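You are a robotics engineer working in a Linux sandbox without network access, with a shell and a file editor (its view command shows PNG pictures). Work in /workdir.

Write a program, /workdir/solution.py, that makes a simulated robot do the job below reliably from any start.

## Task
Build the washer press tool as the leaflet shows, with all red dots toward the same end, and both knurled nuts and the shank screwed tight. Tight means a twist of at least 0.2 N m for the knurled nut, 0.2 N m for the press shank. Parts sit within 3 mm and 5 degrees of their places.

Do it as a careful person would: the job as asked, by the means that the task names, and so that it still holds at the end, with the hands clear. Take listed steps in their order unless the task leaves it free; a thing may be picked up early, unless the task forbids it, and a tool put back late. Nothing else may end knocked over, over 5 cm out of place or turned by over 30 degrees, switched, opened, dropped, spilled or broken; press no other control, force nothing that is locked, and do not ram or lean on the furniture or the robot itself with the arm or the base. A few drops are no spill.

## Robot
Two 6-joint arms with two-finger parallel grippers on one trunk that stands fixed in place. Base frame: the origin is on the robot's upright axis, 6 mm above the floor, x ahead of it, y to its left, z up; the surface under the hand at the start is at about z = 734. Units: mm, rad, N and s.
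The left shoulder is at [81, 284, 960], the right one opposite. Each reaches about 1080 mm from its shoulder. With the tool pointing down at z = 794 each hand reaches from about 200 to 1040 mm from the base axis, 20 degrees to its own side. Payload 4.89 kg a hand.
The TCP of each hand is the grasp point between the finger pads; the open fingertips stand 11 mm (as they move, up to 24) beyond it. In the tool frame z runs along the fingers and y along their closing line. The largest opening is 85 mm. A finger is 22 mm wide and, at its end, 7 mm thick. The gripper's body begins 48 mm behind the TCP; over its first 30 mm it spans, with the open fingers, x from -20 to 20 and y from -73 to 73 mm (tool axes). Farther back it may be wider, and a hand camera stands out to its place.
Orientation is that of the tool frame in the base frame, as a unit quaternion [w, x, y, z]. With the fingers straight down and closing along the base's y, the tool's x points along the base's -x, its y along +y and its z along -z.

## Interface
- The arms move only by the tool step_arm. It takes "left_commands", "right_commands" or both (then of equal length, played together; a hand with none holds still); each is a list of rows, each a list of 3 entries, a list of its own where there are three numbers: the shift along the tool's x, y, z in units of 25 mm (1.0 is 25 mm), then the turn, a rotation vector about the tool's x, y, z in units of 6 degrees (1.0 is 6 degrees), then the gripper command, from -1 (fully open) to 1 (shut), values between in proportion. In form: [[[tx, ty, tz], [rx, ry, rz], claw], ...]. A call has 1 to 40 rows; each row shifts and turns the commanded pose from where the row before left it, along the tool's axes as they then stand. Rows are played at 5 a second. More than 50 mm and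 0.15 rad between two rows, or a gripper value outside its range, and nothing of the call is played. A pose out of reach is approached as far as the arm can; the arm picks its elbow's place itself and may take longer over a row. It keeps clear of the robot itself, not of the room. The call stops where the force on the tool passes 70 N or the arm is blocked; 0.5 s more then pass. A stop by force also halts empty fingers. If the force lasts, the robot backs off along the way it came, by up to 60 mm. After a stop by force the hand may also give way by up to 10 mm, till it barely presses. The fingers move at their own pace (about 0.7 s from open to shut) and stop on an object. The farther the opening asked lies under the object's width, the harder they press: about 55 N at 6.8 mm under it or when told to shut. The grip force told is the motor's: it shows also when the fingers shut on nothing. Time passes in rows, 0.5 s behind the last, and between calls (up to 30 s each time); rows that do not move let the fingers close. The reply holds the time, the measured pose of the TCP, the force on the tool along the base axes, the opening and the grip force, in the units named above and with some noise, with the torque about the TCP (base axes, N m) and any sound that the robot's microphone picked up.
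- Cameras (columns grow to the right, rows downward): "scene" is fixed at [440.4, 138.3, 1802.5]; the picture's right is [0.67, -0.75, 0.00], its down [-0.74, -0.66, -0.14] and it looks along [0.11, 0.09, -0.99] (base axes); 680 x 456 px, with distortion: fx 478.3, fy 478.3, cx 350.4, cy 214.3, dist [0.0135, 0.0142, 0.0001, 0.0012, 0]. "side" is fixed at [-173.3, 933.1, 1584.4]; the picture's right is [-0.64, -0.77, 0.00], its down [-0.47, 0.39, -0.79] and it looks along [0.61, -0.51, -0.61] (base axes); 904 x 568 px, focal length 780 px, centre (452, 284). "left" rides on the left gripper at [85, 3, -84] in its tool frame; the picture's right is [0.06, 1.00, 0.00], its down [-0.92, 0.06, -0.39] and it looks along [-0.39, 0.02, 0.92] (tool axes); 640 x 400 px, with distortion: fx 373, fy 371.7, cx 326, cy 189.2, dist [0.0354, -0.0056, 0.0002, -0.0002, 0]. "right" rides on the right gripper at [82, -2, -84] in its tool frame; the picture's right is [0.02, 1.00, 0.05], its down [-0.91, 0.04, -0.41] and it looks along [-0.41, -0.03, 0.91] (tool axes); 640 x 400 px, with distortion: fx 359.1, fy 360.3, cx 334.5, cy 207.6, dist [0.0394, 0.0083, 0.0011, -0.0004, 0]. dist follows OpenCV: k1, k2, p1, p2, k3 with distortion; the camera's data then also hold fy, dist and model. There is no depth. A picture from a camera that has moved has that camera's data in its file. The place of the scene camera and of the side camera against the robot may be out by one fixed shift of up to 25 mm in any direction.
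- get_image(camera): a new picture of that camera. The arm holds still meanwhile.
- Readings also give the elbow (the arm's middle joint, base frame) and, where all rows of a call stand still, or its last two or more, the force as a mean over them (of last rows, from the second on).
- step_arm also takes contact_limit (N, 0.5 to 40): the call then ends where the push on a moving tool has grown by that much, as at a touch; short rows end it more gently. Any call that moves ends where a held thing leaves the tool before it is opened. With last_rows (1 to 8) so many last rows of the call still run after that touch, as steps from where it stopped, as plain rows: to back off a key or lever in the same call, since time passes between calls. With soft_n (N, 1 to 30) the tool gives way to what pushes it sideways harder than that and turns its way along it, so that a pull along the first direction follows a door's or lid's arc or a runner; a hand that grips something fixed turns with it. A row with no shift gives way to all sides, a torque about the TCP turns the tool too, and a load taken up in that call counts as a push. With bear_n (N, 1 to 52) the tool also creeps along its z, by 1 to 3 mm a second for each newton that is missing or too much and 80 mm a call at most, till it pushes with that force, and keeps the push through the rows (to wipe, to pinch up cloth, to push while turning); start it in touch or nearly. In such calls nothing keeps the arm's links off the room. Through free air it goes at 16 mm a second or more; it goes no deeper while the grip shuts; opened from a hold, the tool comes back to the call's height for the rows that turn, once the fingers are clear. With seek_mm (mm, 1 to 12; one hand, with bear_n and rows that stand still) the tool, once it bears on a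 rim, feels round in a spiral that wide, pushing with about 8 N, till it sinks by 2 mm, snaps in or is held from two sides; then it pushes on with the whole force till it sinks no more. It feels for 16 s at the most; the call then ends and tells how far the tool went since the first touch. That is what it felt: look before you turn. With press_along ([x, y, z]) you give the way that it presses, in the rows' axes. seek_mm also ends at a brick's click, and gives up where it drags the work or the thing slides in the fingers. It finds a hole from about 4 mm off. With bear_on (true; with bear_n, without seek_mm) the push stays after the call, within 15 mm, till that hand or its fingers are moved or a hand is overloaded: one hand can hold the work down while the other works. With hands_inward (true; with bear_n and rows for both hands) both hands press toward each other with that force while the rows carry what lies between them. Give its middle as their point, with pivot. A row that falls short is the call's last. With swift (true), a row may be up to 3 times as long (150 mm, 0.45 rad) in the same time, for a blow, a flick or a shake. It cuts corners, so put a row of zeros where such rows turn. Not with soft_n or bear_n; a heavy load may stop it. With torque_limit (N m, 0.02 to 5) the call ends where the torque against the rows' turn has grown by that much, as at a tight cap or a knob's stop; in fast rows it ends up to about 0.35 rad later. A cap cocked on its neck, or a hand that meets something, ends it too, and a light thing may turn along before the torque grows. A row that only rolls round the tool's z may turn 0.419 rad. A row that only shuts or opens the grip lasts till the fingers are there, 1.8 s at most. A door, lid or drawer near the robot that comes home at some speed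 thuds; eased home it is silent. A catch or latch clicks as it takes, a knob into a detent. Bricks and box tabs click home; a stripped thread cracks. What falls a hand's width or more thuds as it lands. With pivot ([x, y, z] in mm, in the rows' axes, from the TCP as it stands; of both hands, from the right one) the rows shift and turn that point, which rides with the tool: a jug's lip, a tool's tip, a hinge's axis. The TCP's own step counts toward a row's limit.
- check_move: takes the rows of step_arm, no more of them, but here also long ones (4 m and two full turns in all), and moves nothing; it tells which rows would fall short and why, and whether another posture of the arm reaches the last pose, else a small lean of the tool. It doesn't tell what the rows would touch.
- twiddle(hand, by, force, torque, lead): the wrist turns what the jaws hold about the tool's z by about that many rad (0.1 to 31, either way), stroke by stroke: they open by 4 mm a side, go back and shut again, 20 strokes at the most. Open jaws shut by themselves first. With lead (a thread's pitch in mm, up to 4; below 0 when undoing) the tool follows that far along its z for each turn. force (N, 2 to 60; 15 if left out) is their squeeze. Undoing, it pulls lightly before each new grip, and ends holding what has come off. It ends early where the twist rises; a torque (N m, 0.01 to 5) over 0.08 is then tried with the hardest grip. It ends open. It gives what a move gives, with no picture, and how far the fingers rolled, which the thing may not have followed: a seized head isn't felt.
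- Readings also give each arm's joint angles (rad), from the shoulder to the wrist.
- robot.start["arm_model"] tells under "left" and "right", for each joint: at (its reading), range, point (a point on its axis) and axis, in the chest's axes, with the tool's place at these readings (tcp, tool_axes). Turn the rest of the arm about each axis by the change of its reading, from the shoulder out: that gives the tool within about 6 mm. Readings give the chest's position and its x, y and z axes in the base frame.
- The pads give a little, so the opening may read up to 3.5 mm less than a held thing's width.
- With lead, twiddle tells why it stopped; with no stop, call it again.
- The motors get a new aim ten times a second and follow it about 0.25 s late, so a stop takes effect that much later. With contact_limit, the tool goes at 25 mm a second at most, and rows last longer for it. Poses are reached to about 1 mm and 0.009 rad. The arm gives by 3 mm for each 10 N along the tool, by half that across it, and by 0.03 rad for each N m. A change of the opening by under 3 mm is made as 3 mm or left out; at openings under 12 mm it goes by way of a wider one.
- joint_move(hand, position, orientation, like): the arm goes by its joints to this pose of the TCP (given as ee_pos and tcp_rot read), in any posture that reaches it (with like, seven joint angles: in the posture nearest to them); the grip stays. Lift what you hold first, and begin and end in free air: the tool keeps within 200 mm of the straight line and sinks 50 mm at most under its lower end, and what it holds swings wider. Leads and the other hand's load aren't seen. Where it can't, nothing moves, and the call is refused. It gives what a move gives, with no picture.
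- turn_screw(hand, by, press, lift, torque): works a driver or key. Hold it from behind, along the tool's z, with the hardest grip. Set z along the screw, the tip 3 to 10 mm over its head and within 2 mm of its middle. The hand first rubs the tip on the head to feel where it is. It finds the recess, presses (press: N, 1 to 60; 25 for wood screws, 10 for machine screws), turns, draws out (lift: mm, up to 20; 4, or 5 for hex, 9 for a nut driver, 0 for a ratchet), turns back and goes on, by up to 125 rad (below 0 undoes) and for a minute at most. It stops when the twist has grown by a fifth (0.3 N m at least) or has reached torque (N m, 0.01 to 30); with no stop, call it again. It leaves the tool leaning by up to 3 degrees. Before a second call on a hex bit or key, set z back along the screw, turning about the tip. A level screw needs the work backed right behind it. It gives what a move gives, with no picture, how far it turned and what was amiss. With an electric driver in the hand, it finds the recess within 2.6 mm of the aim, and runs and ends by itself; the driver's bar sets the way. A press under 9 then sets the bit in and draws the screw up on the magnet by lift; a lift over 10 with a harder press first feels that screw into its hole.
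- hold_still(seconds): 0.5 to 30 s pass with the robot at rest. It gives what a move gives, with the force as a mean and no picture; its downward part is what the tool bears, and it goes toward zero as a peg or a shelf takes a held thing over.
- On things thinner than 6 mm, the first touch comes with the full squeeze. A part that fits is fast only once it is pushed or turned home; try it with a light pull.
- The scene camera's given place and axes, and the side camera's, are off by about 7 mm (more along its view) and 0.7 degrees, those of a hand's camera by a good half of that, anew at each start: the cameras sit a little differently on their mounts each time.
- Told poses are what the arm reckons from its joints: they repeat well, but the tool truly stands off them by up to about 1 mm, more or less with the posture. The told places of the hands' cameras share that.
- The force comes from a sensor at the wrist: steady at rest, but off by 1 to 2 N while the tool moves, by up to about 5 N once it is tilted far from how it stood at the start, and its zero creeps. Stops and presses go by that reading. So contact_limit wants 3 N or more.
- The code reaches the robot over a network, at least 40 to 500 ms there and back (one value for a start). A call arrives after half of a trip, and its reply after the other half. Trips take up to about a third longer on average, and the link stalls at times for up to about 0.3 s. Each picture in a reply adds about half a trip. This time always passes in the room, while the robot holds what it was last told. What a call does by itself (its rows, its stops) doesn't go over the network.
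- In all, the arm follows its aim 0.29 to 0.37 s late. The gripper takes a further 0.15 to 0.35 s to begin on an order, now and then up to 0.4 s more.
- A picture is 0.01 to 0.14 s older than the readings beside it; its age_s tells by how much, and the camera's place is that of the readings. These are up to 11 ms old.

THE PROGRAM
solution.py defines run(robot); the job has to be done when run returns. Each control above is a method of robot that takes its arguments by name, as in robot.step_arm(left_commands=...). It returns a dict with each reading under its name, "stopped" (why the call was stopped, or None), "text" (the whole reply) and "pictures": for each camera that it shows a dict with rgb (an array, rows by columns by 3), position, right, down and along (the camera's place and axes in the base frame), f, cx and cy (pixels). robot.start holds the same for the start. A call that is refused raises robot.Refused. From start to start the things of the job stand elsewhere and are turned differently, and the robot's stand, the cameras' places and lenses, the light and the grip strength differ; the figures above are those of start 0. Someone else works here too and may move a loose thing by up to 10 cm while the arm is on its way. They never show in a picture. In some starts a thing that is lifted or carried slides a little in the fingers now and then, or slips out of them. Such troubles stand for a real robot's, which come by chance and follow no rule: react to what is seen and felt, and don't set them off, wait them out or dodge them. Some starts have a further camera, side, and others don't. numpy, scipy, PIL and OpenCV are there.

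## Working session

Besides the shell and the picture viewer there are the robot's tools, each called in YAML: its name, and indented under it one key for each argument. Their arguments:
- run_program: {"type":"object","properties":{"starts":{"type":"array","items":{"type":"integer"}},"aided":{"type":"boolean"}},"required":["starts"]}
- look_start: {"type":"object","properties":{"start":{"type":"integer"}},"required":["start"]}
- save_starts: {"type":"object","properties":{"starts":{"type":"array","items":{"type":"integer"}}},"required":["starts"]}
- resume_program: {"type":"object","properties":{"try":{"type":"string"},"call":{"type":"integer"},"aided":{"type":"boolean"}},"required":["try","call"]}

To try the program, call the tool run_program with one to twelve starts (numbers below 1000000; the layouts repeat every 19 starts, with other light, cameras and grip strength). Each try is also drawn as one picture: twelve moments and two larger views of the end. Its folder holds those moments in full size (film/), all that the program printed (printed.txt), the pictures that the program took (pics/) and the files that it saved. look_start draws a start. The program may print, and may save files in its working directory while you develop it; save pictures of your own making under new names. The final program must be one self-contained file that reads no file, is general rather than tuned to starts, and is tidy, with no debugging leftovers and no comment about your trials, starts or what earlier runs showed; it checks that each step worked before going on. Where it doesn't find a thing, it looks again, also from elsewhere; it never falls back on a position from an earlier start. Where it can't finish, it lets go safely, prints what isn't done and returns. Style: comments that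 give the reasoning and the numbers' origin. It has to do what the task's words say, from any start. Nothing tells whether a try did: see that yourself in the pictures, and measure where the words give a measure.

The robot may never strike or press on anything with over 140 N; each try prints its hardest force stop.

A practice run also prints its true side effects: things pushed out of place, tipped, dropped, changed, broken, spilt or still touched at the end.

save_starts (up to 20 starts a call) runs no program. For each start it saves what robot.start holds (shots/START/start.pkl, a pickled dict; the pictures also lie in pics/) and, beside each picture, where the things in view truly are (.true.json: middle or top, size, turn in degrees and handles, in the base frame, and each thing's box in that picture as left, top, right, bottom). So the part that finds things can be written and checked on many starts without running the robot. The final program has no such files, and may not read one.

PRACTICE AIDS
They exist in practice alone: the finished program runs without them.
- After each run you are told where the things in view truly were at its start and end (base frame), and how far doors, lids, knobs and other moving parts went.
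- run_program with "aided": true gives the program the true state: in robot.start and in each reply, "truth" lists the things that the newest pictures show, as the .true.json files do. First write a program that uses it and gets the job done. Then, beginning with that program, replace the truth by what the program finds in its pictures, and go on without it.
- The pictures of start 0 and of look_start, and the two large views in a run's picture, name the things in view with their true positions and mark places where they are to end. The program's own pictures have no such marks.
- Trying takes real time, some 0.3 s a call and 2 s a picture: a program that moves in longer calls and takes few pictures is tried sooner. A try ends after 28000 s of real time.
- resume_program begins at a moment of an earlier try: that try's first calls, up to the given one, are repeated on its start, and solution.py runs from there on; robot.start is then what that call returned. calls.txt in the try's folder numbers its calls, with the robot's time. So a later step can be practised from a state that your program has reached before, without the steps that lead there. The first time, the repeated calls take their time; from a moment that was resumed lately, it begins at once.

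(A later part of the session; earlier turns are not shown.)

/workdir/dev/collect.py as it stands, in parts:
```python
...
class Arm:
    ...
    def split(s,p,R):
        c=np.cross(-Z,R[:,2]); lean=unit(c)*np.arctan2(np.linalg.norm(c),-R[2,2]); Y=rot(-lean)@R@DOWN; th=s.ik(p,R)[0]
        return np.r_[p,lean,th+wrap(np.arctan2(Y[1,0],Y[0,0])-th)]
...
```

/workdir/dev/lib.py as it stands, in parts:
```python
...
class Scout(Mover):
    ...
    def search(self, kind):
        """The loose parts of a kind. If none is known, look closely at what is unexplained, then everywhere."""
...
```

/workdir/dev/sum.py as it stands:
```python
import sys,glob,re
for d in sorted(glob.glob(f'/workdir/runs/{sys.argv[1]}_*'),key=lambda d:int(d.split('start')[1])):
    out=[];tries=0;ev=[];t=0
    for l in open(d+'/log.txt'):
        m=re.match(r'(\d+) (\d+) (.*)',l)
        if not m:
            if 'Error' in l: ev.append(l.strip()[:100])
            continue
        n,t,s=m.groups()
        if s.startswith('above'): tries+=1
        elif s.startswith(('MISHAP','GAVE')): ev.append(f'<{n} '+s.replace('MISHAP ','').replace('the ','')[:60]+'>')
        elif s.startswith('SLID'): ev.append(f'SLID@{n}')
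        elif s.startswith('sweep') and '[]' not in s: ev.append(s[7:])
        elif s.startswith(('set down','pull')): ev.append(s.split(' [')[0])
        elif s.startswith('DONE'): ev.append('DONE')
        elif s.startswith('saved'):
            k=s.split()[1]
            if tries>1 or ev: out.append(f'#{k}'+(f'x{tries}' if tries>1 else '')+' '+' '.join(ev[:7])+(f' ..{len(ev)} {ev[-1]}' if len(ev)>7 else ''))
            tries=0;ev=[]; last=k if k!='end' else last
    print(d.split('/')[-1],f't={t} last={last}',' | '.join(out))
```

run_program:
  starts: [79,77,86,85,92,93,94,76,78,81,83,89]

```text
start 79: the program ran to its end; ended at 2082 s after 769 calls; force stops 0; side effects: none; picture: runs/023_start79/film.png
truly, at the start (base frame, mm): press tool bolster middle [691.0, 71.0, 761.0], turned -87.0 degrees; die plate middle [593.0, 350.0, 758.0], turned -84.0 degrees; stripper plate middle [604.0, 239.0, 756.0], turned -84.0 degrees; punch plate middle [720.0, 310.0, 764.0], turned 116.0 degrees; backing plate middle [541.0, 448.0, 739.0], turned 7.0 degrees; locating dowel middle [587.0, -205.0, 765.0], turned 171.0 degrees; small die ring middle [856.0, -128.0, 738.0], turned 123.0 degrees; strip guide middle [535.0, 237.0, 755.0], turned -84.0 degrees; guide pillar middle [755.0, -185.0, 796.0], turned -145.0 degrees; urethane spring middle [818.0, -75.0, 761.0], turned -78.0 degrees; small punch middle [759.0, -314.0, 773.0], turned -125.0 degrees; locating dowel middle [575.0, -261.0, 765.0], turned 145.0 degrees; large die ring middle [881.0, -275.0, 738.0], turned -12.0 degrees; strip guide middle [485.0, 233.0, 755.0], turned -84.0 degrees; guide pillar middle [805.0, -228.0, 796.0], turned 162.0 degrees; urethane spring middle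 [730.0, -236.0, 772.0], turned 169.0 degrees
truly, at the end (base frame, mm): press tool bolster middle [691.0, 71.0, 761.0], turned -87.0 degrees; die plate middle [691.0, 71.0, 760.0], turned -87.0 degrees; stripper plate middle [691.0, 70.0, 779.0], turned -87.0 degrees; punch plate middle [690.0, 71.0, 832.0], turned -87.0 degrees; backing plate middle [690.0, 70.0, 836.0], turned -86.0 degrees; locating dowel middle [712.0, 40.0, 763.0], turned -167.0 degrees; small die ring middle [690.0, 88.0, 760.0], turned 127.0 degrees; strip guide middle [671.0, 70.0, 770.0], turned -88.0 degrees; guide pillar middle [694.0, 9.0, 789.0], turned -133.0 degrees; urethane spring middle [687.0, 133.0, 782.0], turned -114.0 degrees; small punch middle [689.0, 88.0, 806.0], turned -33.0 degrees; locating dowel middle [670.0, 102.0, 763.0], turned 178.0 degrees; large die ring middle [692.0, 53.0, 760.0], turned -11.0 degrees; strip guide middle [710.0, 71.0, 770.0], turned -88.0 degrees; guide pillar middle [687.0, 133.0, 789.0], turned -163.0 degrees; urethane spring middle [693.0, 9.0, 782.0], turned 151.0 degrees
done []

start 77: the program ran to its end; ended at 1865 s after 748 calls; force stops 0; side effects: none; picture: runs/023_start77/film.png
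truly, at the start (base frame, mm): press tool bolster middle [802.0, 0.0, 776.0], turned -72.0 degrees; die plate middle [798.0, 336.0, 771.0], turned -54.0 degrees; stripper plate middle [749.0, 234.0, 769.0], turned -120.0 degrees; punch plate middle [878.0, 259.0, 778.0], turned -105.0 degrees; backing plate middle [728.0, 419.0, 765.0], turned 105.0 degrees; locating dowel middle [682.0, -235.0, 781.0], turned -103.0 degrees; small die ring middle [630.0, -64.0, 752.0], turned -152.0 degrees; strip guide middle [689.0, 274.0, 768.0], turned -120.0 degrees; guide pillar middle [906.0, -247.0, 814.0], turned 33.0 degrees; urethane spring middle [783.0, -217.0, 788.0], turned 148.0 degrees; small punch middle [839.0, -413.0, 789.0], turned 93.0 degrees; locating dowel middle [684.0, -288.0, 781.0], turned -178.0 degrees; large die ring middle [941.0, -235.0, 764.0], turned 173.0 degrees; strip guide middle [645.0, 300.0, 768.0], turned -120.0 degrees; guide pillar middle [891.0, -296.0, 814.0], turned -37.0 degrees; urethane spring middle [819.0, -319.0, 788.0], turned 8.0 degrees
truly, at the end (base frame, mm): press tool bolster middle [802.0, 0.0, 776.0], turned -73.0 degrees; die plate middle [802.0, 0.0, 774.0], turned -73.0 degrees; stripper plate middle [803.0, 0.0, 795.0], turned -73.0 degrees; punch plate middle [802.0, -1.0, 851.0], turned -72.0 degrees; backing plate middle [802.0, -1.0, 856.0], turned -72.0 degrees; locating dowel middle [772.0, 26.0, 779.0], turned -86.0 degrees; small die ring middle [797.0, 18.0, 774.0], turned -149.0 degrees; strip guide middle [783.0, -6.0, 786.0], turned 107.0 degrees; guide pillar middle [782.0, 62.0, 805.0], turned 63.0 degrees; urethane spring middle [783.0, 63.0, 798.0], turned 147.0 degrees; small punch middle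 [797.0, 17.0, 824.0], turned -146.0 degrees; locating dowel middle [832.0, -27.0, 779.0], turned -161.0 degrees; large die ring middle [808.0, -18.0, 774.0], turned -175.0 degrees; strip guide middle [822.0, 6.0, 786.0], turned 107.0 degrees; guide pillar middle [822.0, -64.0, 805.0], turned -28.0 degrees; urethane spring middle [822.0, -64.0, 798.0], turned 4.0 degrees
done []

start 86: the program ran to its end; ended at 1941 s after 760 calls; force stops 1, the hardest at 70 N; side effects: none; picture: runs/023_start86/film.png
truly, at the start (base frame, mm): press tool bolster middle [731.0, -60.0, 774.0], turned -120.0 degrees; die plate middle [717.0, 224.0, 770.0], turned -84.0 degrees; stripper plate middle [727.0, 118.0, 769.0], turned -84.0 degrees; punch plate middle [531.0, -51.0, 765.0], turned 65.0 degrees; backing plate middle [576.0, 336.0, 752.0], turned -108.0 degrees; locating dowel middle [511.0, -327.0, 778.0], turned 63.0 degrees; small die ring middle [479.0, -532.0, 752.0], turned 117.0 degrees; strip guide middle [657.0, 115.0, 768.0], turned -84.0 degrees; guide pillar middle [709.0, -311.0, 808.0], turned 130.0 degrees; urethane spring middle [645.0, -545.0, 773.0], turned -8.0 degrees; small punch middle [640.0, -479.0, 786.0], turned 111.0 degrees; locating dowel middle [501.0, -389.0, 778.0], turned 10.0 degrees; large die ring middle [780.0, -228.0, 752.0], turned -83.0 degrees; strip guide middle [612.0, 104.0, 768.0], turned 84.0 degrees; guide pillar middle [720.0, -388.0, 808.0], turned -14.0 degrees; urethane spring middle [666.0, -376.0, 785.0], turned -9.0 degrees
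truly, at the end (base frame, mm): press tool bolster middle [733.0, -60.0, 774.0], turned -121.0 degrees; die plate middle [733.0, -60.0, 772.0], turned -121.0 degrees; stripper plate middle [733.0, -60.0, 791.0], turned -121.0 degrees; punch plate middle [733.0, -60.0, 843.0], turned -121.0 degrees; backing plate middle [733.0, -60.0, 847.0], turned -124.0 degrees; locating dowel middle [733.0, -23.0, 776.0], turned 91.0 degrees; small die ring middle [742.0, -45.0, 772.0], turned 114.0 degrees; strip guide middle [717.0, -50.0, 783.0], turned -121.0 degrees; guide pillar middle [764.0, -8.0, 801.0], turned 149.0 degrees; urethane spring middle [764.0, -8.0, 794.0], turned 78.0 degrees; small punch middle [742.0, -46.0, 818.0], turned 174.0 degrees; locating dowel middle [733.0, -96.0, 776.0], turned 29.0 degrees; large die ring middle [725.0, -74.0, 772.0], turned -16.0 degrees; strip guide middle [749.0, -70.0, 783.0], turned 59.0 degrees; guide pillar middle [702.0, -112.0, 801.0], turned 13.0 degrees; urethane spring middle [702.0, -112.0, 794.0], turned 59.0 degrees
done ['the nut could not be screwed tight']

start 85: the program ran to its end; ended at 1764 s after 769 calls; force stops 0; side effects: none; picture: runs/023_start85/film.png
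truly, at the start (base frame, mm): press tool bolster middle [733.0, -195.0, 776.0], turned -142.0 degrees; die plate middle [735.0, 70.0, 775.0], turned -61.0 degrees; stripper plate middle [755.0, 185.0, 773.0], turned 107.0 degrees; punch plate middle [891.0, 139.0, 777.0], turned 84.0 degrees; backing plate middle [575.0, -37.0, 755.0], turned 32.0 degrees; locating dowel middle [524.0, -404.0, 780.0], turned 111.0 degrees; small die ring middle [605.0, -181.0, 754.0], turned -118.0 degrees; strip guide middle [665.0, 84.0, 772.0], turned -104.0 degrees; guide pillar middle [696.0, -432.0, 810.0], turned 131.0 degrees; urethane spring middle [538.0, -610.0, 776.0], turned 107.0 degrees; small punch middle [647.0, -521.0, 788.0], turned -96.0 degrees; locating dowel middle [490.0, -438.0, 780.0], turned 176.0 degrees; large die ring middle [494.0, -664.0, 754.0], turned 94.0 degrees; strip guide middle [617.0, 96.0, 772.0], turned -104.0 degrees; guide pillar middle [685.0, -467.0, 810.0], turned -47.0 degrees; urethane spring middle [639.0, -442.0, 787.0], turned -90.0 degrees
truly, at the end (base frame, mm): press tool bolster middle [733.0, -194.0, 776.0], turned -143.0 degrees; die plate middle [733.0, -194.0, 775.0], turned -143.0 degrees; stripper plate middle [733.0, -194.0, 793.0], turned -143.0 degrees; punch plate middle [732.0, -194.0, 845.0], turned -143.0 degrees; backing plate middle [732.0, -194.0, 849.0], turned -143.0 degrees; locating dowel middle [719.0, -228.0, 778.0], turned 129.0 degrees; small die ring middle [746.0, -184.0, 775.0], turned 175.0 degrees; strip guide middle [744.0, -209.0, 785.0], turned -143.0 degrees; guide pillar middle [685.0, -231.0, 803.0], turned 105.0 degrees; urethane spring middle [685.0, -230.0, 796.0], turned -175.0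 degrees; locating dowel middle [746.0, -161.0, 778.0], turned -152.0 degrees; large die ring middle [720.0, -205.0, 775.0], turned 83.0 degrees; strip guide middle [721.0, -179.0, 785.0], turned -143.0 degrees; guide pillar middle [780.0, -158.0, 803.0], turned -19.0 degrees; urethane spring middle [781.0, -158.0, 796.0], turned -31.0 degrees; large punch middle [719.0, -204.0, 820.0], turned 111.0 degrees
done []

start 92: the program ran to its end; ended at 2136 s after 724 calls; force stops 0; side effects: none; picture: runs/023_start92/film.png
truly, at the start (base frame, mm): press tool bolster middle [858.0, 22.0, 766.0], turned -83.0 degrees; die plate middle [781.0, 353.0, 761.0], turned -88.0 degrees; stripper plate middle [786.0, 237.0, 759.0], turned -88.0 degrees; punch plate middle [939.0, 352.0, 764.0], turned -73.0 degrees; backing plate middle [659.0, 418.0, 751.0], turned 48.0 degrees; locating dowel middle [727.0, -214.0, 771.0], turned 153.0 degrees; small die ring middle [755.0, 32.0, 742.0], turned -147.0 degrees; strip guide middle [713.0, 256.0, 758.0], turned 89.0 degrees; guide pillar middle [958.0, -198.0, 803.0], turned -49.0 degrees; urethane spring middle [875.0, -414.0, 778.0], turned -170.0 degrees; small punch middle [902.0, -358.0, 779.0], turned 148.0 degrees; locating dowel middle [725.0, -282.0, 771.0], turned -158.0 degrees; large die ring middle [838.0, -404.0, 754.0], turned -156.0 degrees; strip guide middle [662.0, 238.0, 758.0], turned -88.0 degrees; guide pillar middle [971.0, -276.0, 803.0], turned -97.0 degrees; urethane spring middle [856.0, -298.0, 778.0], turned 163.0 degrees
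truly, at the end (base frame, mm): press tool bolster middle [846.0, 30.0, 766.0], turned -92.0 degrees; die plate middle [846.0, 30.0, 764.0], turned -92.0 degrees; stripper plate middle [846.0, 30.0, 785.0], turned -92.0 degrees; punch plate middle [846.0, 30.0, 841.0], turned -93.0 degrees; backing plate middle [846.0, 30.0, 845.0], turned -93.0 degrees; locating dowel middle [827.0, 64.0, 769.0], turned 171.0 degrees; small die ring middle [846.0, 48.0, 764.0], turned -132.0 degrees; strip guide middle [826.0, 31.0, 776.0], turned 88.0 degrees; guide pillar middle [849.0, 95.0, 795.0], turned -26.0 degrees; urethane spring middle [849.0, 95.0, 788.0], turned 157.0 degrees; small punch middle [847.0, 48.0, 814.0], turned -120.0 degrees; locating dowel middle [865.0, -5.0, 769.0], turned -140.0 degrees; large die ring middle [845.0, 11.0, 764.0], turned -147.0 degrees; strip guide middle [866.0, 29.0, 776.0], turned -92.0 degrees; guide pillar middle [843.0, -36.0, 795.0], turned -75.0 degrees; urethane spring middle [843.0, -36.0, 788.0], turned 150.0 degrees
done []

start 93: the program ran to its end; ended at 1819 s after 723 calls; force stops 0; side effects: press nut0 on the floor; picture: runs/023_start93/film.png
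truly, at the start (base frame, mm): press tool bolster middle [859.0, -46.0, 777.0], turned -65.0 degrees; die plate middle [878.0, 282.0, 772.0], turned -84.0 degrees; stripper plate middle [891.0, 164.0, 770.0], turned -84.0 degrees; punch plate middle [1039.0, 317.0, 773.0], turned 116.0 degrees; backing plate middle [710.0, -20.0, 753.0], turned -142.0 degrees; locating dowel middle [686.0, -229.0, 781.0], turned -11.0 degrees; small die ring middle [686.0, -144.0, 752.0], turned 28.0 degrees; strip guide middle [824.0, 163.0, 769.0], turned -84.0 degrees; guide pillar middle [911.0, -280.0, 814.0], turned 31.0 degrees; urethane spring middle [719.0, -196.0, 776.0], turned -103.0 degrees; small punch middle [813.0, -436.0, 789.0], turned 99.0 degrees; locating dowel middle [689.0, -292.0, 781.0], turned -98.0 degrees; large die ring middle [622.0, -412.0, 752.0], turned 40.0 degrees; strip guide middle [777.0, 158.0, 769.0], turned -84.0 degrees; guide pillar middle [903.0, -316.0, 814.0], turned 166.0 degrees; urethane spring middle [834.0, -359.0, 788.0], turned -30.0 degrees
truly, at the end (base frame, mm): press tool bolster middle [848.0, -50.0, 777.0], turned -56.0 degrees; die plate middle [848.0, -50.0, 775.0], turned -56.0 degrees; stripper plate middle [848.0, -51.0, 796.0], turned -56.0 degrees; punch plate middle [1039.0, 317.0, 773.0], turned 116.0 degrees; backing plate middle [710.0, -20.0, 753.0], turned -142.0 degrees; locating dowel middle [812.0, -33.0, 779.0], turned -7.0 degrees; small die ring middle [838.0, -35.0, 775.0], turned 75.0 degrees; strip guide middle [831.0, -62.0, 786.0], turned -56.0 degrees; guide pillar middle [997.0, -4.0, 802.0], turned 120.0 degrees; urethane spring middle [719.0, -196.0, 776.0], turned -103.0 degrees; small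 punch middle [813.0, -436.0, 789.0], turned 99.0 degrees; locating dowel middle [884.0, -67.0, 779.0], turned -83.0 degrees; large die ring middle [858.0, -65.0, 775.0], turned 83.0 degrees; strip guide middle [866.0, -39.0, 786.0], turned -56.0 degrees; guide pillar middle [903.0, -316.0, 814.0], turned 166.0 degrees; urethane spring middle [834.0, -359.0, 788.0], turned -30.0 degrees
gave up no nut is in sight

start 94: the program ran to its end; ended at 2101 s after 740 calls; force stops 0; side effects: none; picture: runs/023_start94/film.png
truly, at the start (base frame, mm): press tool bolster middle [825.0, 23.0, 770.0], turned -68.0 degrees; die plate middle [837.0, 363.0, 764.0], turned -95.0 degrees; stripper plate middle [823.0, 251.0, 762.0], turned 83.0 degrees; punch plate middle [935.0, 326.0, 771.0], turned -80.0 degrees; backing plate middle [753.0, 400.0, 758.0], turned -154.0 degrees; locating dowel middle [697.0, -230.0, 774.0], turned -115.0 degrees; small die ring middle [928.0, -430.0, 745.0], turned -151.0 degrees; strip guide middle [762.0, 240.0, 761.0], turned -88.0 degrees; guide pillar middle [899.0, -230.0, 807.0], turned 11.0 degrees; urethane spring middle [952.0, -52.0, 769.0], turned 70.0 degrees; small punch middle [847.0, -338.0, 783.0], turned 11.0 degrees; locating dowel middle [691.0, -259.0, 774.0], turned -159.0 degrees; large die ring middle [831.0, -196.0, 758.0], turned 122.0 degrees; strip guide middle [714.0, 247.0, 761.0], turned 112.0 degrees; guide pillar middle [903.0, -302.0, 807.0], turned 134.0 degrees; urethane spring middle [865.0, -268.0, 782.0], turned 12.0 degrees
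truly, at the end (base frame, mm): press tool bolster middle [822.0, 22.0, 770.0], turned -69.0 degrees; die plate middle [822.0, 22.0, 768.0], turned -69.0 degrees; stripper plate middle [822.0, 22.0, 789.0], turned -69.0 degrees; punch plate middle [822.0, 22.0, 845.0], turned -70.0 degrees; backing plate middle [822.0, 21.0, 850.0], turned -70.0 degrees; locating dowel middle [854.0, -2.0, 772.0], turned -143.0 degrees; small die ring middle [816.0, 39.0, 768.0], turned -53.0 degrees; strip guide middle [803.0, 15.0, 779.0], turned -69.0 degrees; guide pillar middle [798.0, 84.0, 799.0], turned 33.0 degrees; urethane spring middle [798.0, 83.0, 792.0], turned 52.0 degrees; small punch middle [815.0, 39.0, 818.0], turned 121.0 degrees; locating dowel middle [791.0, 46.0, 772.0], turned -19.0 degrees; large die ring middle [829.0, 5.0, 768.0], turned 137.0 degrees; strip guide middle [841.0, 30.0, 779.0], turned 111.0 degrees; guide pillar middle [845.0, -40.0, 799.0], turned 155.0 degrees; urethane spring middle [845.0, -40.0, 792.0], turned 24.0 degrees
done []

start 76: the program ran to its end; ended at 3058 s after 1015 calls; force stops 0; side effects: none; picture: runs/023_start76/film.png
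truly, at the start (base frame, mm): press tool bolster middle [648.0, 178.0, 765.0], turned -94.0 degrees; die plate middle [569.0, 524.0, 762.0], turned -43.0 degrees; stripper plate middle [653.0, 446.0, 760.0], turned 50.0 degrees; punch plate middle [712.0, 583.0, 763.0], turned 131.0 degrees; backing plate middle [442.0, 466.0, 754.0], turned 137.0 degrees; locating dowel middle [592.0, -17.0, 770.0], turned -148.0 degrees; small die ring middle [569.0, -4.0, 753.0], turned 141.0 degrees; strip guide middle [604.0, 401.0, 759.0], turned -43.0 degrees; guide pillar middle [795.0, 27.0, 803.0], turned 144.0 degrees; urethane spring middle [547.0, 209.0, 765.0], turned 67.0 degrees; small punch middle [732.0, -125.0, 778.0], turned 85.0 degrees; locating dowel middle [578.0, -43.0, 770.0], turned 171.0 degrees; large die ring middle [532.0, 75.0, 741.0], turned -24.0 degrees; strip guide middle [571.0, 366.0, 759.0], turned -43.0 degrees; guide pillar middle [804.0, -13.0, 803.0], turned -23.0 degrees; urethane spring middle [746.0, -34.0, 777.0], turned -145.0 degrees
truly, at the end (base frame, mm): press tool bolster middle [649.0, 179.0, 765.0], turned -93.0 degrees; die plate middle [649.0, 179.0, 764.0], turned -93.0 degrees; stripper plate middle [648.0, 179.0, 784.0], turned -93.0 degrees; punch plate middle [648.0, 179.0, 841.0], turned -93.0 degrees; backing plate middle [648.0, 179.0, 845.0], turned -93.0 degrees; locating dowel middle [667.0, 144.0, 768.0], turned 5.0 degrees; small die ring middle [650.0, 198.0, 764.0], turned -180.0 degrees; strip guide middle [628.0, 181.0, 775.0], turned -93.0 degrees; guide pillar middle [645.0, 114.0, 795.0], turned 154.0 degrees; urethane spring middle [646.0, 113.0, 787.0], turned 54.0 degrees; small punch middle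 [649.0, 198.0, 813.0], turned 158.0 degrees; locating dowel middle [630.0, 215.0, 768.0], turned -8.0 degrees; large die ring middle [648.0, 161.0, 764.0], turned -11.0 degrees; strip guide middle [669.0, 178.0, 775.0], turned -93.0 degrees; guide pillar middle [652.0, 245.0, 795.0], turned -3.0 degrees; urethane spring middle [651.0, 246.0, 787.0], turned -147.0 degrees
done ['the nut could not be screwed tight']

start 78: the program ran to its end; ended at 1815 s after 703 calls; force stops 0; side effects: none; picture: runs/023_start78/film.png
truly, at the start (base frame, mm): press tool bolster middle [737.0, -49.0, 773.0], turned -77.0 degrees; die plate middle [699.0, 278.0, 768.0], turned -94.0 degrees; stripper plate middle [692.0, 168.0, 766.0], turned -94.0 degrees; punch plate middle [867.0, 245.0, 770.0], turned 118.0 degrees; backing plate middle [562.0, 13.0, 749.0], turned -21.0 degrees; locating dowel middle [585.0, -246.0, 777.0], turned -110.0 degrees; small die ring middle [539.0, -378.0, 748.0], turned -177.0 degrees; strip guide middle [620.0, 177.0, 765.0], turned -94.0 degrees; guide pillar middle [819.0, -285.0, 810.0], turned -46.0 degrees; urethane spring middle [619.0, -432.0, 784.0], turned -166.0 degrees; small punch middle [729.0, -446.0, 785.0], turned 20.0 degrees; locating dowel middle [592.0, -285.0, 777.0], turned -80.0 degrees; large die ring middle [781.0, -439.0, 761.0], turned -40.0 degrees; strip guide middle [569.0, 180.0, 765.0], turned -94.0 degrees; guide pillar middle [794.0, -363.0, 810.0], turned 83.0 degrees; urethane spring middle [722.0, -335.0, 784.0], turned -30.0 degrees
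truly, at the end (base frame, mm): press tool bolster middle [738.0, -48.0, 773.0], turned -78.0 degrees; die plate middle [738.0, -48.0, 771.0], turned -78.0 degrees; stripper plate middle [738.0, -49.0, 792.0], turned -78.0 degrees; punch plate middle [737.0, -49.0, 848.0], turned -79.0 degrees; backing plate middle [737.0, -49.0, 852.0], turned -78.0 degrees; locating dowel middle [710.0, -19.0, 775.0], turned -99.0 degrees; small die ring middle [734.0, -30.0, 771.0], turned -153.0 degrees; strip guide middle [717.0, -53.0, 782.0], turned -78.0 degrees; guide pillar middle [751.0, -113.0, 802.0], turned -34.0 degrees; urethane spring middle [723.0, 16.0, 795.0], turned -163.0 degrees; small punch middle [733.0, -30.0, 820.0], turned 128.0 degrees; locating dowel middle [765.0, -77.0, 775.0], turned -69.0 degrees; large die ring middle [741.0, -67.0, 771.0], turned -47.0 degrees; strip guide middle [758.0, -44.0, 782.0], turned -78.0 degrees; guide pillar middle [724.0, 16.0, 802.0], turned 118.0 degrees; urethane spring middle [751.0, -113.0, 795.0], turned -36.0 degrees
done []

start 81: the program ran to its end; ended at 1690 s after 695 calls; force stops 0; side effects: none; picture: runs/023_start81/film.png
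truly, at the start (base frame, mm): press tool bolster middle [755.0, -32.0, 773.0], turned -83.0 degrees; die plate middle [767.0, 340.0, 769.0], turned -34.0 degrees; stripper plate middle [770.0, 228.0, 767.0], turned -94.0 degrees; punch plate middle [897.0, 330.0, 775.0], turned 56.0 degrees; backing plate middle [589.0, 377.0, 751.0], turned -92.0 degrees; locating dowel middle [566.0, -197.0, 777.0], turned -147.0 degrees; small die ring middle [572.0, -438.0, 750.0], turned -177.0 degrees; strip guide middle [700.0, 238.0, 766.0], turned -94.0 degrees; guide pillar middle [777.0, -194.0, 808.0], turned -164.0 degrees; urethane spring middle [641.0, -398.0, 772.0], turned -53.0 degrees; small punch middle [683.0, -357.0, 785.0], turned 61.0 degrees; locating dowel middle [572.0, -228.0, 777.0], turned 164.0 degrees; large die ring middle [605.0, -294.0, 761.0], turned 82.0 degrees; strip guide middle [650.0, 241.0, 766.0], turned -94.0 degrees; guide pillar middle [779.0, -276.0, 808.0], turned 29.0 degrees; urethane spring middle [693.0, -280.0, 784.0], turned -102.0 degrees
truly, at the end (base frame, mm): press tool bolster middle [755.0, -31.0, 773.0], turned -83.0 degrees; die plate middle [754.0, -31.0, 771.0], turned -83.0 degrees; stripper plate middle [755.0, -31.0, 790.0], turned -83.0 degrees; punch plate middle [755.0, -31.0, 843.0], turned -82.0 degrees; backing plate middle [755.0, -32.0, 847.0], turned -82.0 degrees; locating dowel middle [778.0, -61.0, 775.0], turned -131.0 degrees; small die ring middle [752.0, -14.0, 771.0], turned -157.0 degrees; strip guide middle [735.0, -34.0, 782.0], turned -83.0 degrees; guide pillar middle [746.0, 30.0, 800.0], turned -150.0 degrees; urethane spring middle [746.0, 30.0, 793.0], turned -57.0 degrees; locating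 dowel middle [732.0, -2.0, 775.0], turned -179.0 degrees; large die ring middle [757.0, -48.0, 771.0], turned 84.0 degrees; strip guide middle [774.0, -29.0, 782.0], turned -83.0 degrees; guide pillar middle [763.0, -93.0, 800.0], turned 52.0 degrees; urethane spring middle [763.0, -93.0, 793.0], turned -112.0 degrees; large punch middle [757.0, -49.0, 817.0], turned -82.0 degrees
done []

start 83: the program ran to its end; ended at 1899 s after 774 calls; force stops 0; side effects: none; picture: runs/023_start83/film.png
truly, at the start (base frame, mm): press tool bolster middle [774.0, 107.0, 776.0], turned -90.0 degrees; die plate middle [761.0, 290.0, 772.0], turned 167.0 degrees; stripper plate middle [761.0, 395.0, 770.0], turned 106.0 degrees; punch plate middle [872.0, 320.0, 779.0], turned 76.0 degrees; backing plate middle [571.0, 373.0, 753.0], turned -86.0 degrees; locating dowel middle [640.0, -158.0, 780.0], turned -154.0 degrees; small die ring middle [797.0, -353.0, 752.0], turned -166.0 degrees; strip guide middle [690.0, 304.0, 769.0], turned -97.0 degrees; guide pillar middle [860.0, -160.0, 813.0], turned -75.0 degrees; urethane spring middle [873.0, 129.0, 775.0], turned 160.0 degrees; small punch middle [782.0, -278.0, 789.0], turned 29.0 degrees; locating dowel middle [660.0, -205.0, 780.0], turned 69.0 degrees; large die ring middle [659.0, -364.0, 752.0], turned 31.0 degrees; strip guide middle [640.0, 319.0, 769.0], turned 106.0 degrees; guide pillar middle [866.0, -195.0, 813.0], turned -172.0 degrees; urethane spring middle [773.0, -196.0, 788.0], turned 98.0 degrees
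truly, at the end (base frame, mm): press tool bolster middle [772.0, 109.0, 776.0], turned -94.0 degrees; die plate middle [772.0, 109.0, 774.0], turned -94.0 degrees; stripper plate middle [773.0, 109.0, 795.0], turned -94.0 degrees; punch plate middle [772.0, 109.0, 851.0], turned -93.0 degrees; backing plate middle [772.0, 109.0, 856.0], turned -93.0 degrees; locating dowel middle [754.0, 144.0, 778.0], turned -128.0 degrees; small die ring middle [773.0, 127.0, 774.0], turned -169.0 degrees; strip guide middle [752.0, 110.0, 786.0], turned 87.0 degrees; guide pillar middle [776.0, 175.0, 805.0], turned -49.0 degrees; urethane spring middle [768.0, 42.0, 798.0], turned 104.0 degrees; small punch middle [773.0, 127.0, 824.0], turned 116.0 degrees; locating dowel middle [791.0, 73.0, 778.0], turned 85.0 degrees; large die ring middle [771.0, 90.0, 774.0], turned 88.0 degrees; strip guide middle [793.0, 107.0, 786.0], turned 86.0 degrees; guide pillar middle [768.0, 42.0, 805.0], turned 153.0 degrees; urethane spring middle [776.0, 175.0, 798.0], turned 76.0 degrees
done []

start 89: the program ran to its end; ended at 1933 s after 735 calls; force stops 0; side effects: none; picture: runs/023_start89/film.png
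truly, at the start (base frame, mm): press tool bolster middle [773.0, 30.0, 765.0], turned -93.0 degrees; die plate middle [779.0, 374.0, 762.0], turned -85.0 degrees; stripper plate middle [766.0, 268.0, 760.0], turned -97.0 degrees; punch plate middle [854.0, 320.0, 768.0], turned 88.0 degrees; backing plate middle [704.0, 452.0, 751.0], turned 152.0 degrees; locating dowel middle [644.0, -181.0, 769.0], turned 106.0 degrees; small die ring middle [630.0, -30.0, 743.0], turned -87.0 degrees; strip guide middle [695.0, 282.0, 759.0], turned -97.0 degrees; guide pillar middle [855.0, -165.0, 799.0], turned 131.0 degrees; urethane spring middle [580.0, -22.0, 764.0], turned -167.0 degrees; small punch middle [745.0, -325.0, 776.0], turned 61.0 degrees; locating dowel middle [638.0, -220.0, 769.0], turned -83.0 degrees; large die ring middle [574.0, -257.0, 743.0], turned 56.0 degrees; strip guide middle [644.0, 289.0, 759.0], turned -97.0 degrees; guide pillar middle [836.0, -265.0, 799.0], turned -91.0 degrees; urethane spring middle [786.0, -224.0, 775.0], turned 139.0 degrees
truly, at the end (base frame, mm): press tool bolster middle [773.0, 30.0, 765.0], turned -95.0 degrees; die plate middle [773.0, 30.0, 763.0], turned -95.0 degrees; stripper plate middle [773.0, 30.0, 782.0], turned -95.0 degrees; punch plate middle [773.0, 31.0, 833.0], turned -94.0 degrees; backing plate middle [772.0, 30.0, 837.0], turned -94.0 degrees; locating dowel middle [757.0, 63.0, 767.0], turned 120.0 degrees; small die ring middle [774.0, 47.0, 763.0], turned -59.0 degrees; strip guide middle [754.0, 32.0, 773.0], turned 85.0 degrees; guide pillar middle [778.0, 90.0, 791.0], turned 152.0 degrees; urethane spring middle [768.0, -29.0, 785.0], turned -160.0 degrees; small punch middle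 [774.0, 47.0, 808.0], turned 150.0 degrees; locating dowel middle [788.0, -2.0, 767.0], turned -69.0 degrees; large die ring middle [771.0, 14.0, 763.0], turned 96.0 degrees; strip guide middle [791.0, 28.0, 773.0], turned 85.0 degrees; guide pillar middle [768.0, -29.0, 791.0], turned -72.0 degrees; urethane spring middle [777.0, 90.0, 785.0], turned -178.0 degrees
done []
```

```bash
cd /workdir; python3 dev/sum.py 023; grep -h "saved s" runs/023_*/log.txt | tr '\n' ';'; grep -c leant runs/023_*/log.txt | tr '\n' ' '
```

```text
023_start76 t=3058 last=18 #0x4 <146 dowel is not in its seat> <177 left hand did not arrive: None> SLID@181 SLID@181 set down dowel <204 left hand did not arrive: None> SLID@208 ..11 <280 dowel is not in its seat> | #1x2 <339 dowel is no longer where it was> <355 dowel is no longer where it was> <419 dowel is not in its seat> | #9 set down nut | #14 <826 punch plate is no longer where it was> | #17x2 SLID@943 | #18 set down shank | #end DONE
023_start77 t=1864 last=18 #3 set down pillar | #9 set down nut | #18 set down shank set down shank | #end DONE
023_start78 t=1815 last=18 #9 set down nut | #18 set down shank | #end DONE
023_start79 t=2081 last=18 #8 set down nut | #9 set down nut <434 nut is no longer where it was> | #17 SLID@694 | #18 set down shank | #end DONE
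023_start81 t=1690 last=18 #9 set down nut | #18 set down shank | #end DONE
023_start83 t=1898 last=18 #12 <495 spring did not come along> | #17 <652 backing plate has moved> <657 backing plate is no longer where it was> | #18 SLID@706 set down shank set down shank | #end DONE
023_start85 t=1764 last=18 #5 <271 strip guide did not come along> | #9 <416 fingers closed to 13 mm, which is not nut's width> | #17 SLID@660 SLID@662 SLID@664 | #18 set down shank set down shank | #end DONE
023_start86 t=1941 last=18 #3 <217 right hand did not arrive: stopped in row 7 (right hand): he> | #9 <413 right hand did not arrive: stopped in row 5 (right hand): he> set down nut | #18 set down shank | #end DONE
023_start89 t=1933 last=18 #9 set down nut | #13 <530 right hand did not arrive: stopped in row 5 (right hand): he> | #18 set down shank | #end DONE
023_start92 t=2135 last=18 #0 pull | #9 set down nut | #18 set down shank | #end DONE
023_start93 t=1819 last=8 #0 pull | #8 <363 right hand did not arrive: stopped in row 16 (right hand): h> set down pillar set down nut | #end missing ['nut'] <608 no nut is in sight> <662 nut is no longer where it was> <722 no nut is in sight> <722 no nut is in sight> <722 no nut is in sight> <722 no nut is in sight> ..14 <722 GAVE UP no nut is in sight>
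023_start94 t=2100 last=18 #1 <155 dowel has moved> | #3 <229 large ring has moved> <234 large ring is no longer where it was> | #18 set down shank | #end DONE
105 197 saved s cpu 58.88 wall min 6.7;105 148 saved s cpu 69.16 wall min 5.97;105 164 saved s cpu 66.41 wall min 6.08;105 174 saved s cpu 64.52 wall min 6.44;105 149 saved s cpu 57.29 wall min 6.25;105 157 saved s cpu 106.86 wall min 7.4;105 142 saved s cpu 60.13 wall min 5.27;105 146 saved s cpu 60.73 wall min 6.45;105 160 saved s cpu 55.3 wall min 6.01;105 192 saved s cpu 101.32 wall min 7.8;105 171 saved s cpu 64.5 wall min 6.27;105 190 saved s cpu 65.51 wall min 7.09;runs/023_start76/log.txt:0 runs/023_start77/log.txt:0 runs/023_start78/log.txt:0 runs/023_start79/log.txt:0 runs/023_start81/log.txt:0 runs/023_start83/log.txt:0 runs/023_start85/log.txt:0 runs/023_start86/log.txt:0 runs/023_start89/log.txt:0 runs/023_start92/log.txt:0 runs/023_start93/log.txt:0 runs/023_start94/log.txt:0 
```

```bash
cd /workdir && sed -n '/saved 7/,/saved 9/p' runs/023_start86/log.txt | grep -v "measure\|last look" | sed "s/{'hand.*} |//" | cut -c1-230; echo; sed -n '/saved 7/,/saved 9/p' runs/023_start76/log.txt | grep -v "measure\|last look" | sed "s/{'hand.*} |//" | cut -c1-200 | head -70
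```

```text
359 610 saved 7 cpu 72.16 wall min 14.62
363 621 take nut right cost 0.32 at [ 806.35 -502.83  751.69] tilt 0.0 lean 0.0
370 632 gripped -0.3 [-0.3 -0.3  0.4]
371 632 load [ 0.18 -0.15 27.09] [ 0.27  0.22 -0.  ] 0.5
374 639 load now [ 0.01  0.18 -0.74] 0.03 0.57
374 639 bolster [-0.13  0.23 -0.  ] -0.02 0.74
377 643 above [ 0.58 -0.42 11.3 ] entry 7.56 [ 0.4  0.3 -0.2]
380 650 caught True [-1.5 -0.9 -2.8]
387 668 brace [-76.92  49.82  29.53] [-4.1  0.2 25.9] [-0.5 -0.3 -0.3]
388 731   # twiddle  stops so far: 1, the hardest at 70 N fingers rolled: 16.232 strokes: 6
388 731 twiddled [0.28 0.13 2.59] [-0.13 -0.08] 31.7 5.6
390 806   # twiddle  stops so far: 1, the hardest at 70 N fingers rolled: 14.451 strokes: 7
390 806 twiddled [-0.35 -0.09  1.  ] [-0.75 -0.44] 31.7 2.37
392 870   # twiddle  stops so far: 1, the hardest at 70 N fingers rolled: 13.788 strokes: 5
392 870 twiddled [ 0.48 -0.26 -0.11] [-0.67 -0.57] 31.7 -0.51
392 870 unbrace [-0.6  0.6 25.1]
401 891 bolster [0.17 0.7  0.04] -0.6 0.78
401 891 SEATED nut [-0.24  0.41  0.57] [-0.    0.01 -0.02] 0.62
401 891 saved 8 cpu 76.21 wall min 67.87
405 899 take nut right cost 0.01 at [ 732.41 -219.68  752.49] tilt 0.0 lean 0.0
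410 908 gripped -0.3 [ 0.2 -0.2 -0.2]
411 908 load [-0.38 -0.25 26.09] [ 0.03  0.11 -0.  ] 0.45
426 931 bolster [ 0.12 -0.26 -0.27] 0.01 0.81
426 931 found nut [ 739.71 -211.49  751.7 ] [ 0. -0.  1.] 0.48
426 931 searched near [ 696.61 -204.05  887.  ] missing []
430 940 take nut right cost 0.07 at [ 739.57 -211.39  752.47] tilt 0.0 lean 0.0
437 951 gripped 0.0 [-0.1  0.1 -0.3]
438 951 load [-0.43  0.08 26.72] [ 0.18 -0.32 -0.  ] 0.47
441 957 load now [ 0.01 -0.05 -0.12] 0.1 0.55
444 962 set down nut [ 628.12 -175.45  752.47] [-0.08 -0.73  0.77]
453 984 take nut left cost 0.32 at [ 627.19 -175.38  752.22] tilt 0.0 lean 0.0
460 995 gripped -1.0 [ 0.2  0.7 -0.1]
461 995 load [ 0.11 -0.13 27.16] [ 0.04 -0.88  0.  ] 0.48
464 1000 load now [0.01 0.1  3.92] -0.02 0.55
464 1000 load far [-0.   0.1  4. ] -0.07 0.56
464 1000 load far [0.56 0.01 3.27] -1.2 0.59
464 1000 bolster [-0.81  0.26 -0.24] 0.11 0.73
467 1005 above [ 0.72 -0.25 11.67] entry 7.56 [-0.7  0.6  0. ]
470 1012 caught True [-1.1  0.3 -3.4]
476 1027 brace [ 73.69 -45.34  28.91] [-4.6  0.9 30.7] [-0.9  0.5 -0.5]
477 1092   # twiddle  stops so far: 1, the hardest at 70 N fingers rolled: 16.232 strokes: 6
477 1092 twiddled [-0.04  0.48  3.47] [0.25 0.46] 31.4 6.47
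479 1158   # twiddle  stops so far: 1, the hardest at 70 N fingers rolled: 15.708 strokes: 6
479 1158 twiddled [ 1.04 -0.14  0.07] [ 0.39 -0.22] 31.7 3.24
481 1216   # twiddle  stops so far: 1, the hardest at 70 N fingers rolled: 7.924 strokes: 5 stopped: it turns too hard, or the strokes slip, at about 0.30 N m
481 1216 twiddled [-0.34  1.7  -0.92] [ 0.17 -0.73] 31.7 0.12
483 1278   # twiddle  stops so far: 1, the hardest at 70 N fingers rolled: 13.439 strokes: 5
483 1278 twiddled [-0.34  2.17 -0.03] [-0.3  -0.12] 31.7 -1.46
483 1278 unbrace [-0.6  1.3 29.9]
491 1297 bolster [ 1.12 -0.99  0.06] -0.8 0.74
491 1297 SEATED nut [0.17 0.35 1.01] [-0.    0.01  0.04] 0.66
491 1297 saved 9 cpu 87.56 wall min 102.01

615 1421 saved 7 cpu 110.8 wall min 23.49
620 1439 take nut right cost 0.31 at [ 540.31 -162.79  741.55] tilt 0.0 lean 0.0
625 1450 gripped -0.42 [1.  0.7 0.6]
626 1450 load [ 0.59  0.22 27.92] [0.41 0.07 0.  ] 0.53
629 1458 load now [ 0.01 -0.13  0.07] 0.13 0.57
629 1458 bolster [-0.62  0.54 -0.48] 0.07 0.68
632 1464 above [ 0.7   0.16 12.81] entry 8.26 [0.5 0.7 1.2]
635 1472 caught True [  0.4  -3.8 -10.4]
641 1490 brace [-83.03  52.07  30.88] [-6.6 -2.9 33.5] [-0.8 -1.3  1.7]
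642 1554   # twiddle  fingers rolled: 16.232 strokes: 6
642 1554 twiddled [-0.52  1.29  6.8 ] [0.43 0.34] 34.5 7.8
644 1629   # twiddle  fingers rolled: 15.01 strokes: 7 stopped: the twist at the wrist rose to the torque asked for
644 1629 twiddled [-0.44  0.43  1.51] [ 0.48 -0.28] 33.6 4.57
646 1704   # twiddle  fingers rolled: 16.057 strokes: 6
646 1704 twiddled [-2.24  0.44  2.62] [ 0.05 -0.57] 34.5 1.59
648 1783   # twiddle  fingers rolled: 12.671 strokes: 7 stopped: it turns too hard, or the strokes slip, at about 0.30 N m
648 1783 twiddled [-0.43  0.49 -0.59] [ 0.65 -0.63] 33.6 -1.61
648 1783 unbrace [-4.  -2.5 32.8]
656 1807 bolster [ 0.08  0.27 -0.14] -0.41 0.74
656 1807 SEATED nut [-0.14 -0.31  0.59] [ 0.01  0.   -0.01] 0.65
656 1807 saved 8 cpu 115.6 wall min 70.54
662 1827 take nut left cost 2.28 at [826.94  42.64 754.11] tilt 0.0 lean 15.0
669 1843 gripped -0.42 [-1.   0.   0.4]
670 1843 load [ 2.34 -0.11 30.29] [-0.08 -0.78  0.02] 0.5
673 1853 load now [-0.11  0.04 -0.45] 0.09 0.52
676 1861 set down nut [521.53 140.16 741.5 ] [-0.51 -0.38  1.11]
683 1876 take nut left cost 0.39 at [521.29 140.65 742.54] tilt 0.0 lean 0.0
688 1888 gripped 0.08 [-0.4  0.   0.5]
689 1888 load [ 1.4   0.33 27.73] [ 0.86  0.18 -0.  ] 0.56
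692 1894 load now [ 0.   -0.05  0.21] 0.01 0.58
692 1894 bolster [ 0.41 -0.16  0.88] -0.0 0.73
695 1900 above [-0.07  0.3  12.76] entry 8.26 [-0.5  0.2  0.4]
698 1908 caught True [-1.2  0.  -1.4]
703 1924 brace [ 82.11 -47.26  29.31] [-6.1 -1.9 29.6] [-0.4 -0.3 -2.5]
704 1987   # twiddle  fingers rolled: 16.232 strokes: 6
704 1987 twiddled [-0.97  2.01  5.57] [ 0.33 -0.61] 34.5 8.26
706 2053   # twiddle  fingers rolled: 15.708 strokes: 6
706 2053 twiddled [-0.56  1.35  2.26] [ 0.31 -0.5 ] 34.5 5.03
708 2127   # twiddle  fingers rolled: 15.708 strokes: 6
708 2127 twiddled [-0.87  2.68 -0.62] [-0.23 -0.72] 34.5 1.9
710 2190   # twiddle  fingers rolled: 12.566 strokes: 5
710 2190 twiddled [-0.25  1.2   0.28] [-0.4 -0.4] 34.5 -1.22
710 2190 unbrace [-3.5 -1.5 28.3]
718 2211 bolster [ 0.08  0.03 -0.17] 0.19 0.7
718 2211 SEATED nut [0.04 0.27 0.74] [ 0.01  0.   -0.  ] 0.66
718 2211 saved 9 cpu 121.94 wall min 103.9
```

```bash
cd /workdir && cat > dev/tw.py <<'EOF'
import sys,glob,re
for d in sorted(glob.glob(f'/workdir/runs/{sys.argv[1]}_*')):
    print(d[-3:],end=' ')
    for l in open(d+'/log.txt'):
        if '# twiddle' in l:
            m=re.search(r'rolled: ([-\d.]+) strokes: (\d+)',l); s=re.search(r'about ([\d.]+) N m',l)
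            print('%.1f/%s%s'%(float(m[1]),m[2],'T' if 'torque asked' in l else 's'+s[1] if s else ''),end=' ')
        elif ' twiddled' in l: wl=l.split()[-1]
        elif re.search('SEATED (nut|shank)',l): print('[%s z%s] |'%(wl,re.search(r'([-\d.]+) *\]',l)[1]),end=' ')
    print()
EOF
python3 dev/tw.py 023; echo; python3 dev/tw.py 021; grep -h "saved \(7\|8\|9\|17\|18\) " runs/023_start{77,81}/log.txt; ls runs/023_start86; grep -n twiddle runs/023_start86/calls.txt | head -3
```

```text
t76 16.2/6 15.0/7T 16.1/6 12.7/7s0.30 [-1.61 z0.59] | 16.2/6 15.7/6 15.7/6 12.6/5 [-1.22 z0.74] | 16.2/6 12.7/6T 2.1/3T [-1.04 z-0.85] | 
t77 16.2/6 15.7/6 2.2/3T 0.0/2T [1.11 z0.82] | 16.1/6 15.7/6 2.2/3T 0.0/2T [1.72 z0.45] | 16.1/6 5.3/4T 0.1/2T [-0.32 z-0.76] | 
t78 16.1/6 13.4/7T 0.0/2T [0.71 z0.66] | 16.1/6 13.1/7T 0.0/2T [1.31 z0.23] | 16.1/6 5.3/4T 0.0/2T [-0.31 z-1.44] | 
t79 16.1/6 15.7/6 6.6/5T 0.1/2T [-0.59 z-0.29] | 16.1/6 15.7/6 6.3/5T 0.0/2T [0.46 z1.03] | 16.2/6 2.2/3T 0.0/2T [-0.71 z-0.45] | 
t81 16.1/6 14.8/7T 0.2/2T [0.5 z0.2] | 16.1/6 14.8/7T 0.0/2T [0.27 z0.57] | 16.2/6 5.3/4T 0.0/2T [-1.39 z-0.66] | 
t83 16.2/6 11.1/6T 0.0/2T [0.96 z0.15] | 16.1/6 11.1/6T 0.1/2T [0.95 z0.51] | 16.2/6 5.3/4T 0.0/2T [-0.15 z-0.58] | 
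t85 16.2/6 13.4/7T 0.0/2T [-0.07 z0.55] | 16.1/6 13.0/7T 0.0/2T [0.76 z0.23] | 16.1/6 6.7/5T 0.0/2T [-0.77 z-0.63] | 
t86 16.2/6 14.5/7 13.8/5 [-0.51 z0.57] | 16.2/6 15.7/6 7.9/5s0.30 13.4/5 [-1.46 z1.01] | 16.2/6 6.7/5T 0.3/2T [-1.36 z-0.39] | 
t89 16.2/6 15.7/6 3.5/4T 0.0/2T [-0.23 z0.86] | 16.2/6 15.7/6 3.5/4T 0.0/2T [0.82 z0.72] | 16.2/6 11.6/6T 0.0/2T [-1.17 z-0.13] | 
t92 16.1/6 15.7/6 1.8/3T 0.0/2T [1.77 z0.43] | 16.2/6 15.7/6 1.8/3T 0.0/2T [1.21 z0.29] | 16.1/6 10.6/6T 0.0/2T [-0.62 z-0.8] | 
t93 16.2/6 12.6/6 5.7/4T 4.4/5T 3.0/4T [-1.82 z0.14] | 
t94 16.2/6 15.7/6 1.4/3T 0.0/2T [0.25 z0.59] | 16.1/6 15.7/6 1.4/3T 0.0/2T [0.44 z0.46] | 16.1/6 7.1/5T 0.0/2T [-0.57 z-0.91] | 

t44 16.1/6 15.7/6 4.4/4T 0.0/2T [0.46 z-0.34] | 16.1/6 15.7/6 3.9/4T 0.0/2T [2.07 z0.5] | 16.1/6 5.3/4T 0.1/2T [-0.52 z-0.97] | 
t49 16.1/6 15.7/6 0.0/2T [0.74 z0.26] | 16.2/6 14.7/7T 0.0/2T [0.95 z0.52] | 16.1/6 3.9/4T 0.0/2T [-1.07 z-0.71] | 
t50 16.1/6 15.7/6 6.6/5T 0.0/2T [0.06 z0.22] | 16.1/6 15.7/6 6.6/5T 0.0/2T [0.56 z0.98] | 16.2/6 10.7/6T 0.0/2T [-1.7 z-0.05] | 
t57 16.1/6 14.7/7T 0.0/2T [0.97 z0.55] | 16.2/6 14.7/7T 0.0/2T [0.57 z-0.12] | 16.1/6 11.6/6T 0.0/2T [-0.18 z-0.33] | 
t58 16.2/6 15.5/6 3.2/4T 0.0/2T [1.09 z0.09] | 16.1/6 15.7/6 2.2/3T 0.0/2T [0.56 z0.23] | 
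t59 16.1/6 13.4/7T 0.0/2T [1.79 z0.74] | 16.1/6 13.3/7T 0.0/2T [0.08 z0.48] | 16.1/6 6.3/5T 0.0/2T [-0.74 z-0.61] | 
t60 
t66 16.2/6 13.4/8T 6.7/6T 2.6/4s0.38 2.5/6T 2.3/6T 9.1/9T [-2.38 z0.12] | 16.1/6 13.4/8T 0.8/2T [-0.1 z-0.03] | 16.1/6 6.7/5T 0.1/2T [-1.03 z-0.49] | 
t67 16.2/6 12.6/6 6.8/8 7.8/6 2.6/4T [-2.81 z0.35] | 16.2/6 12.5/6 1.3/3T 3.1/4T 3.1/4T 12.1/9 [-2.23 z0.31] | 16.2/6 6.8/5T 0.4/2T [-0.44 z-0.39] | 
t71 16.2/6 13.4/7T 0.0/2T [1.66 z0.96] | 16.1/6 13.4/7T 0.0/2T [0.69 z0.34] | 16.2/6 6.3/5T 0.0/2T [0.01 z-0.66] | 
t73 16.1/6 15.7/6 1.8/3T 0.0/2T [1.62 z-0.2] | 16.1/6 15.7/6 1.8/4T 0.0/2T [-0.15 z-0.29] | 16.2/6 10.7/6T 0.0/2T [-1.54 z-1.02] | 
t75 16.2/6 15.7/6 2.5/3T 0.0/2T [0.99 z0.6] | 16.1/6 15.7/6 1.4/3T 0.0/2T [2.0 z0.64] | 16.2/6 7.1/5T 0.0/2T [-0.25 z-0.5] | 
345 622 saved 7 cpu 82.44 wall min 12.41
387 874 saved 8 cpu 85.73 wall min 41.81
447 1158 saved 9 cpu 91.68 wall min 60.44
663 1571 saved 17 cpu 104.82 wall min 70.08
747 1859 saved 18 cpu 115.13 wall min 103.35
327 584 saved 7 cpu 64.87 wall min 13.61
366 812 saved 8 cpu 68.6 wall min 52.76
428 1078 saved 9 cpu 74.6 wall min 71.34
637 1458 saved 17 cpu 87.39 wall min 79.7
694 1684 saved 18 cpu 92.85 wall min 107.83
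calls.txt
film
film.png
log.txt
pics
printed.txt
solution.py
state_0.pkl
state_1.pkl
state_10.pkl
state_11.pkl
state_12.pkl
state_13.pkl
state_14.pkl
state_15.pkl
state_16.pkl
state_17.pkl
state_18.pkl
state_2.pkl
state_3.pkl
state_4.pkl
state_5.pkl
state_6.pkl
state_7.pkl
state_8.pkl
state_9.pkl
state_end.pkl
state_s.pkl
views.pkl
388:388 731.0 s twiddle
390:390 806.4 s twiddle
392:392 870.3 s twiddle
```

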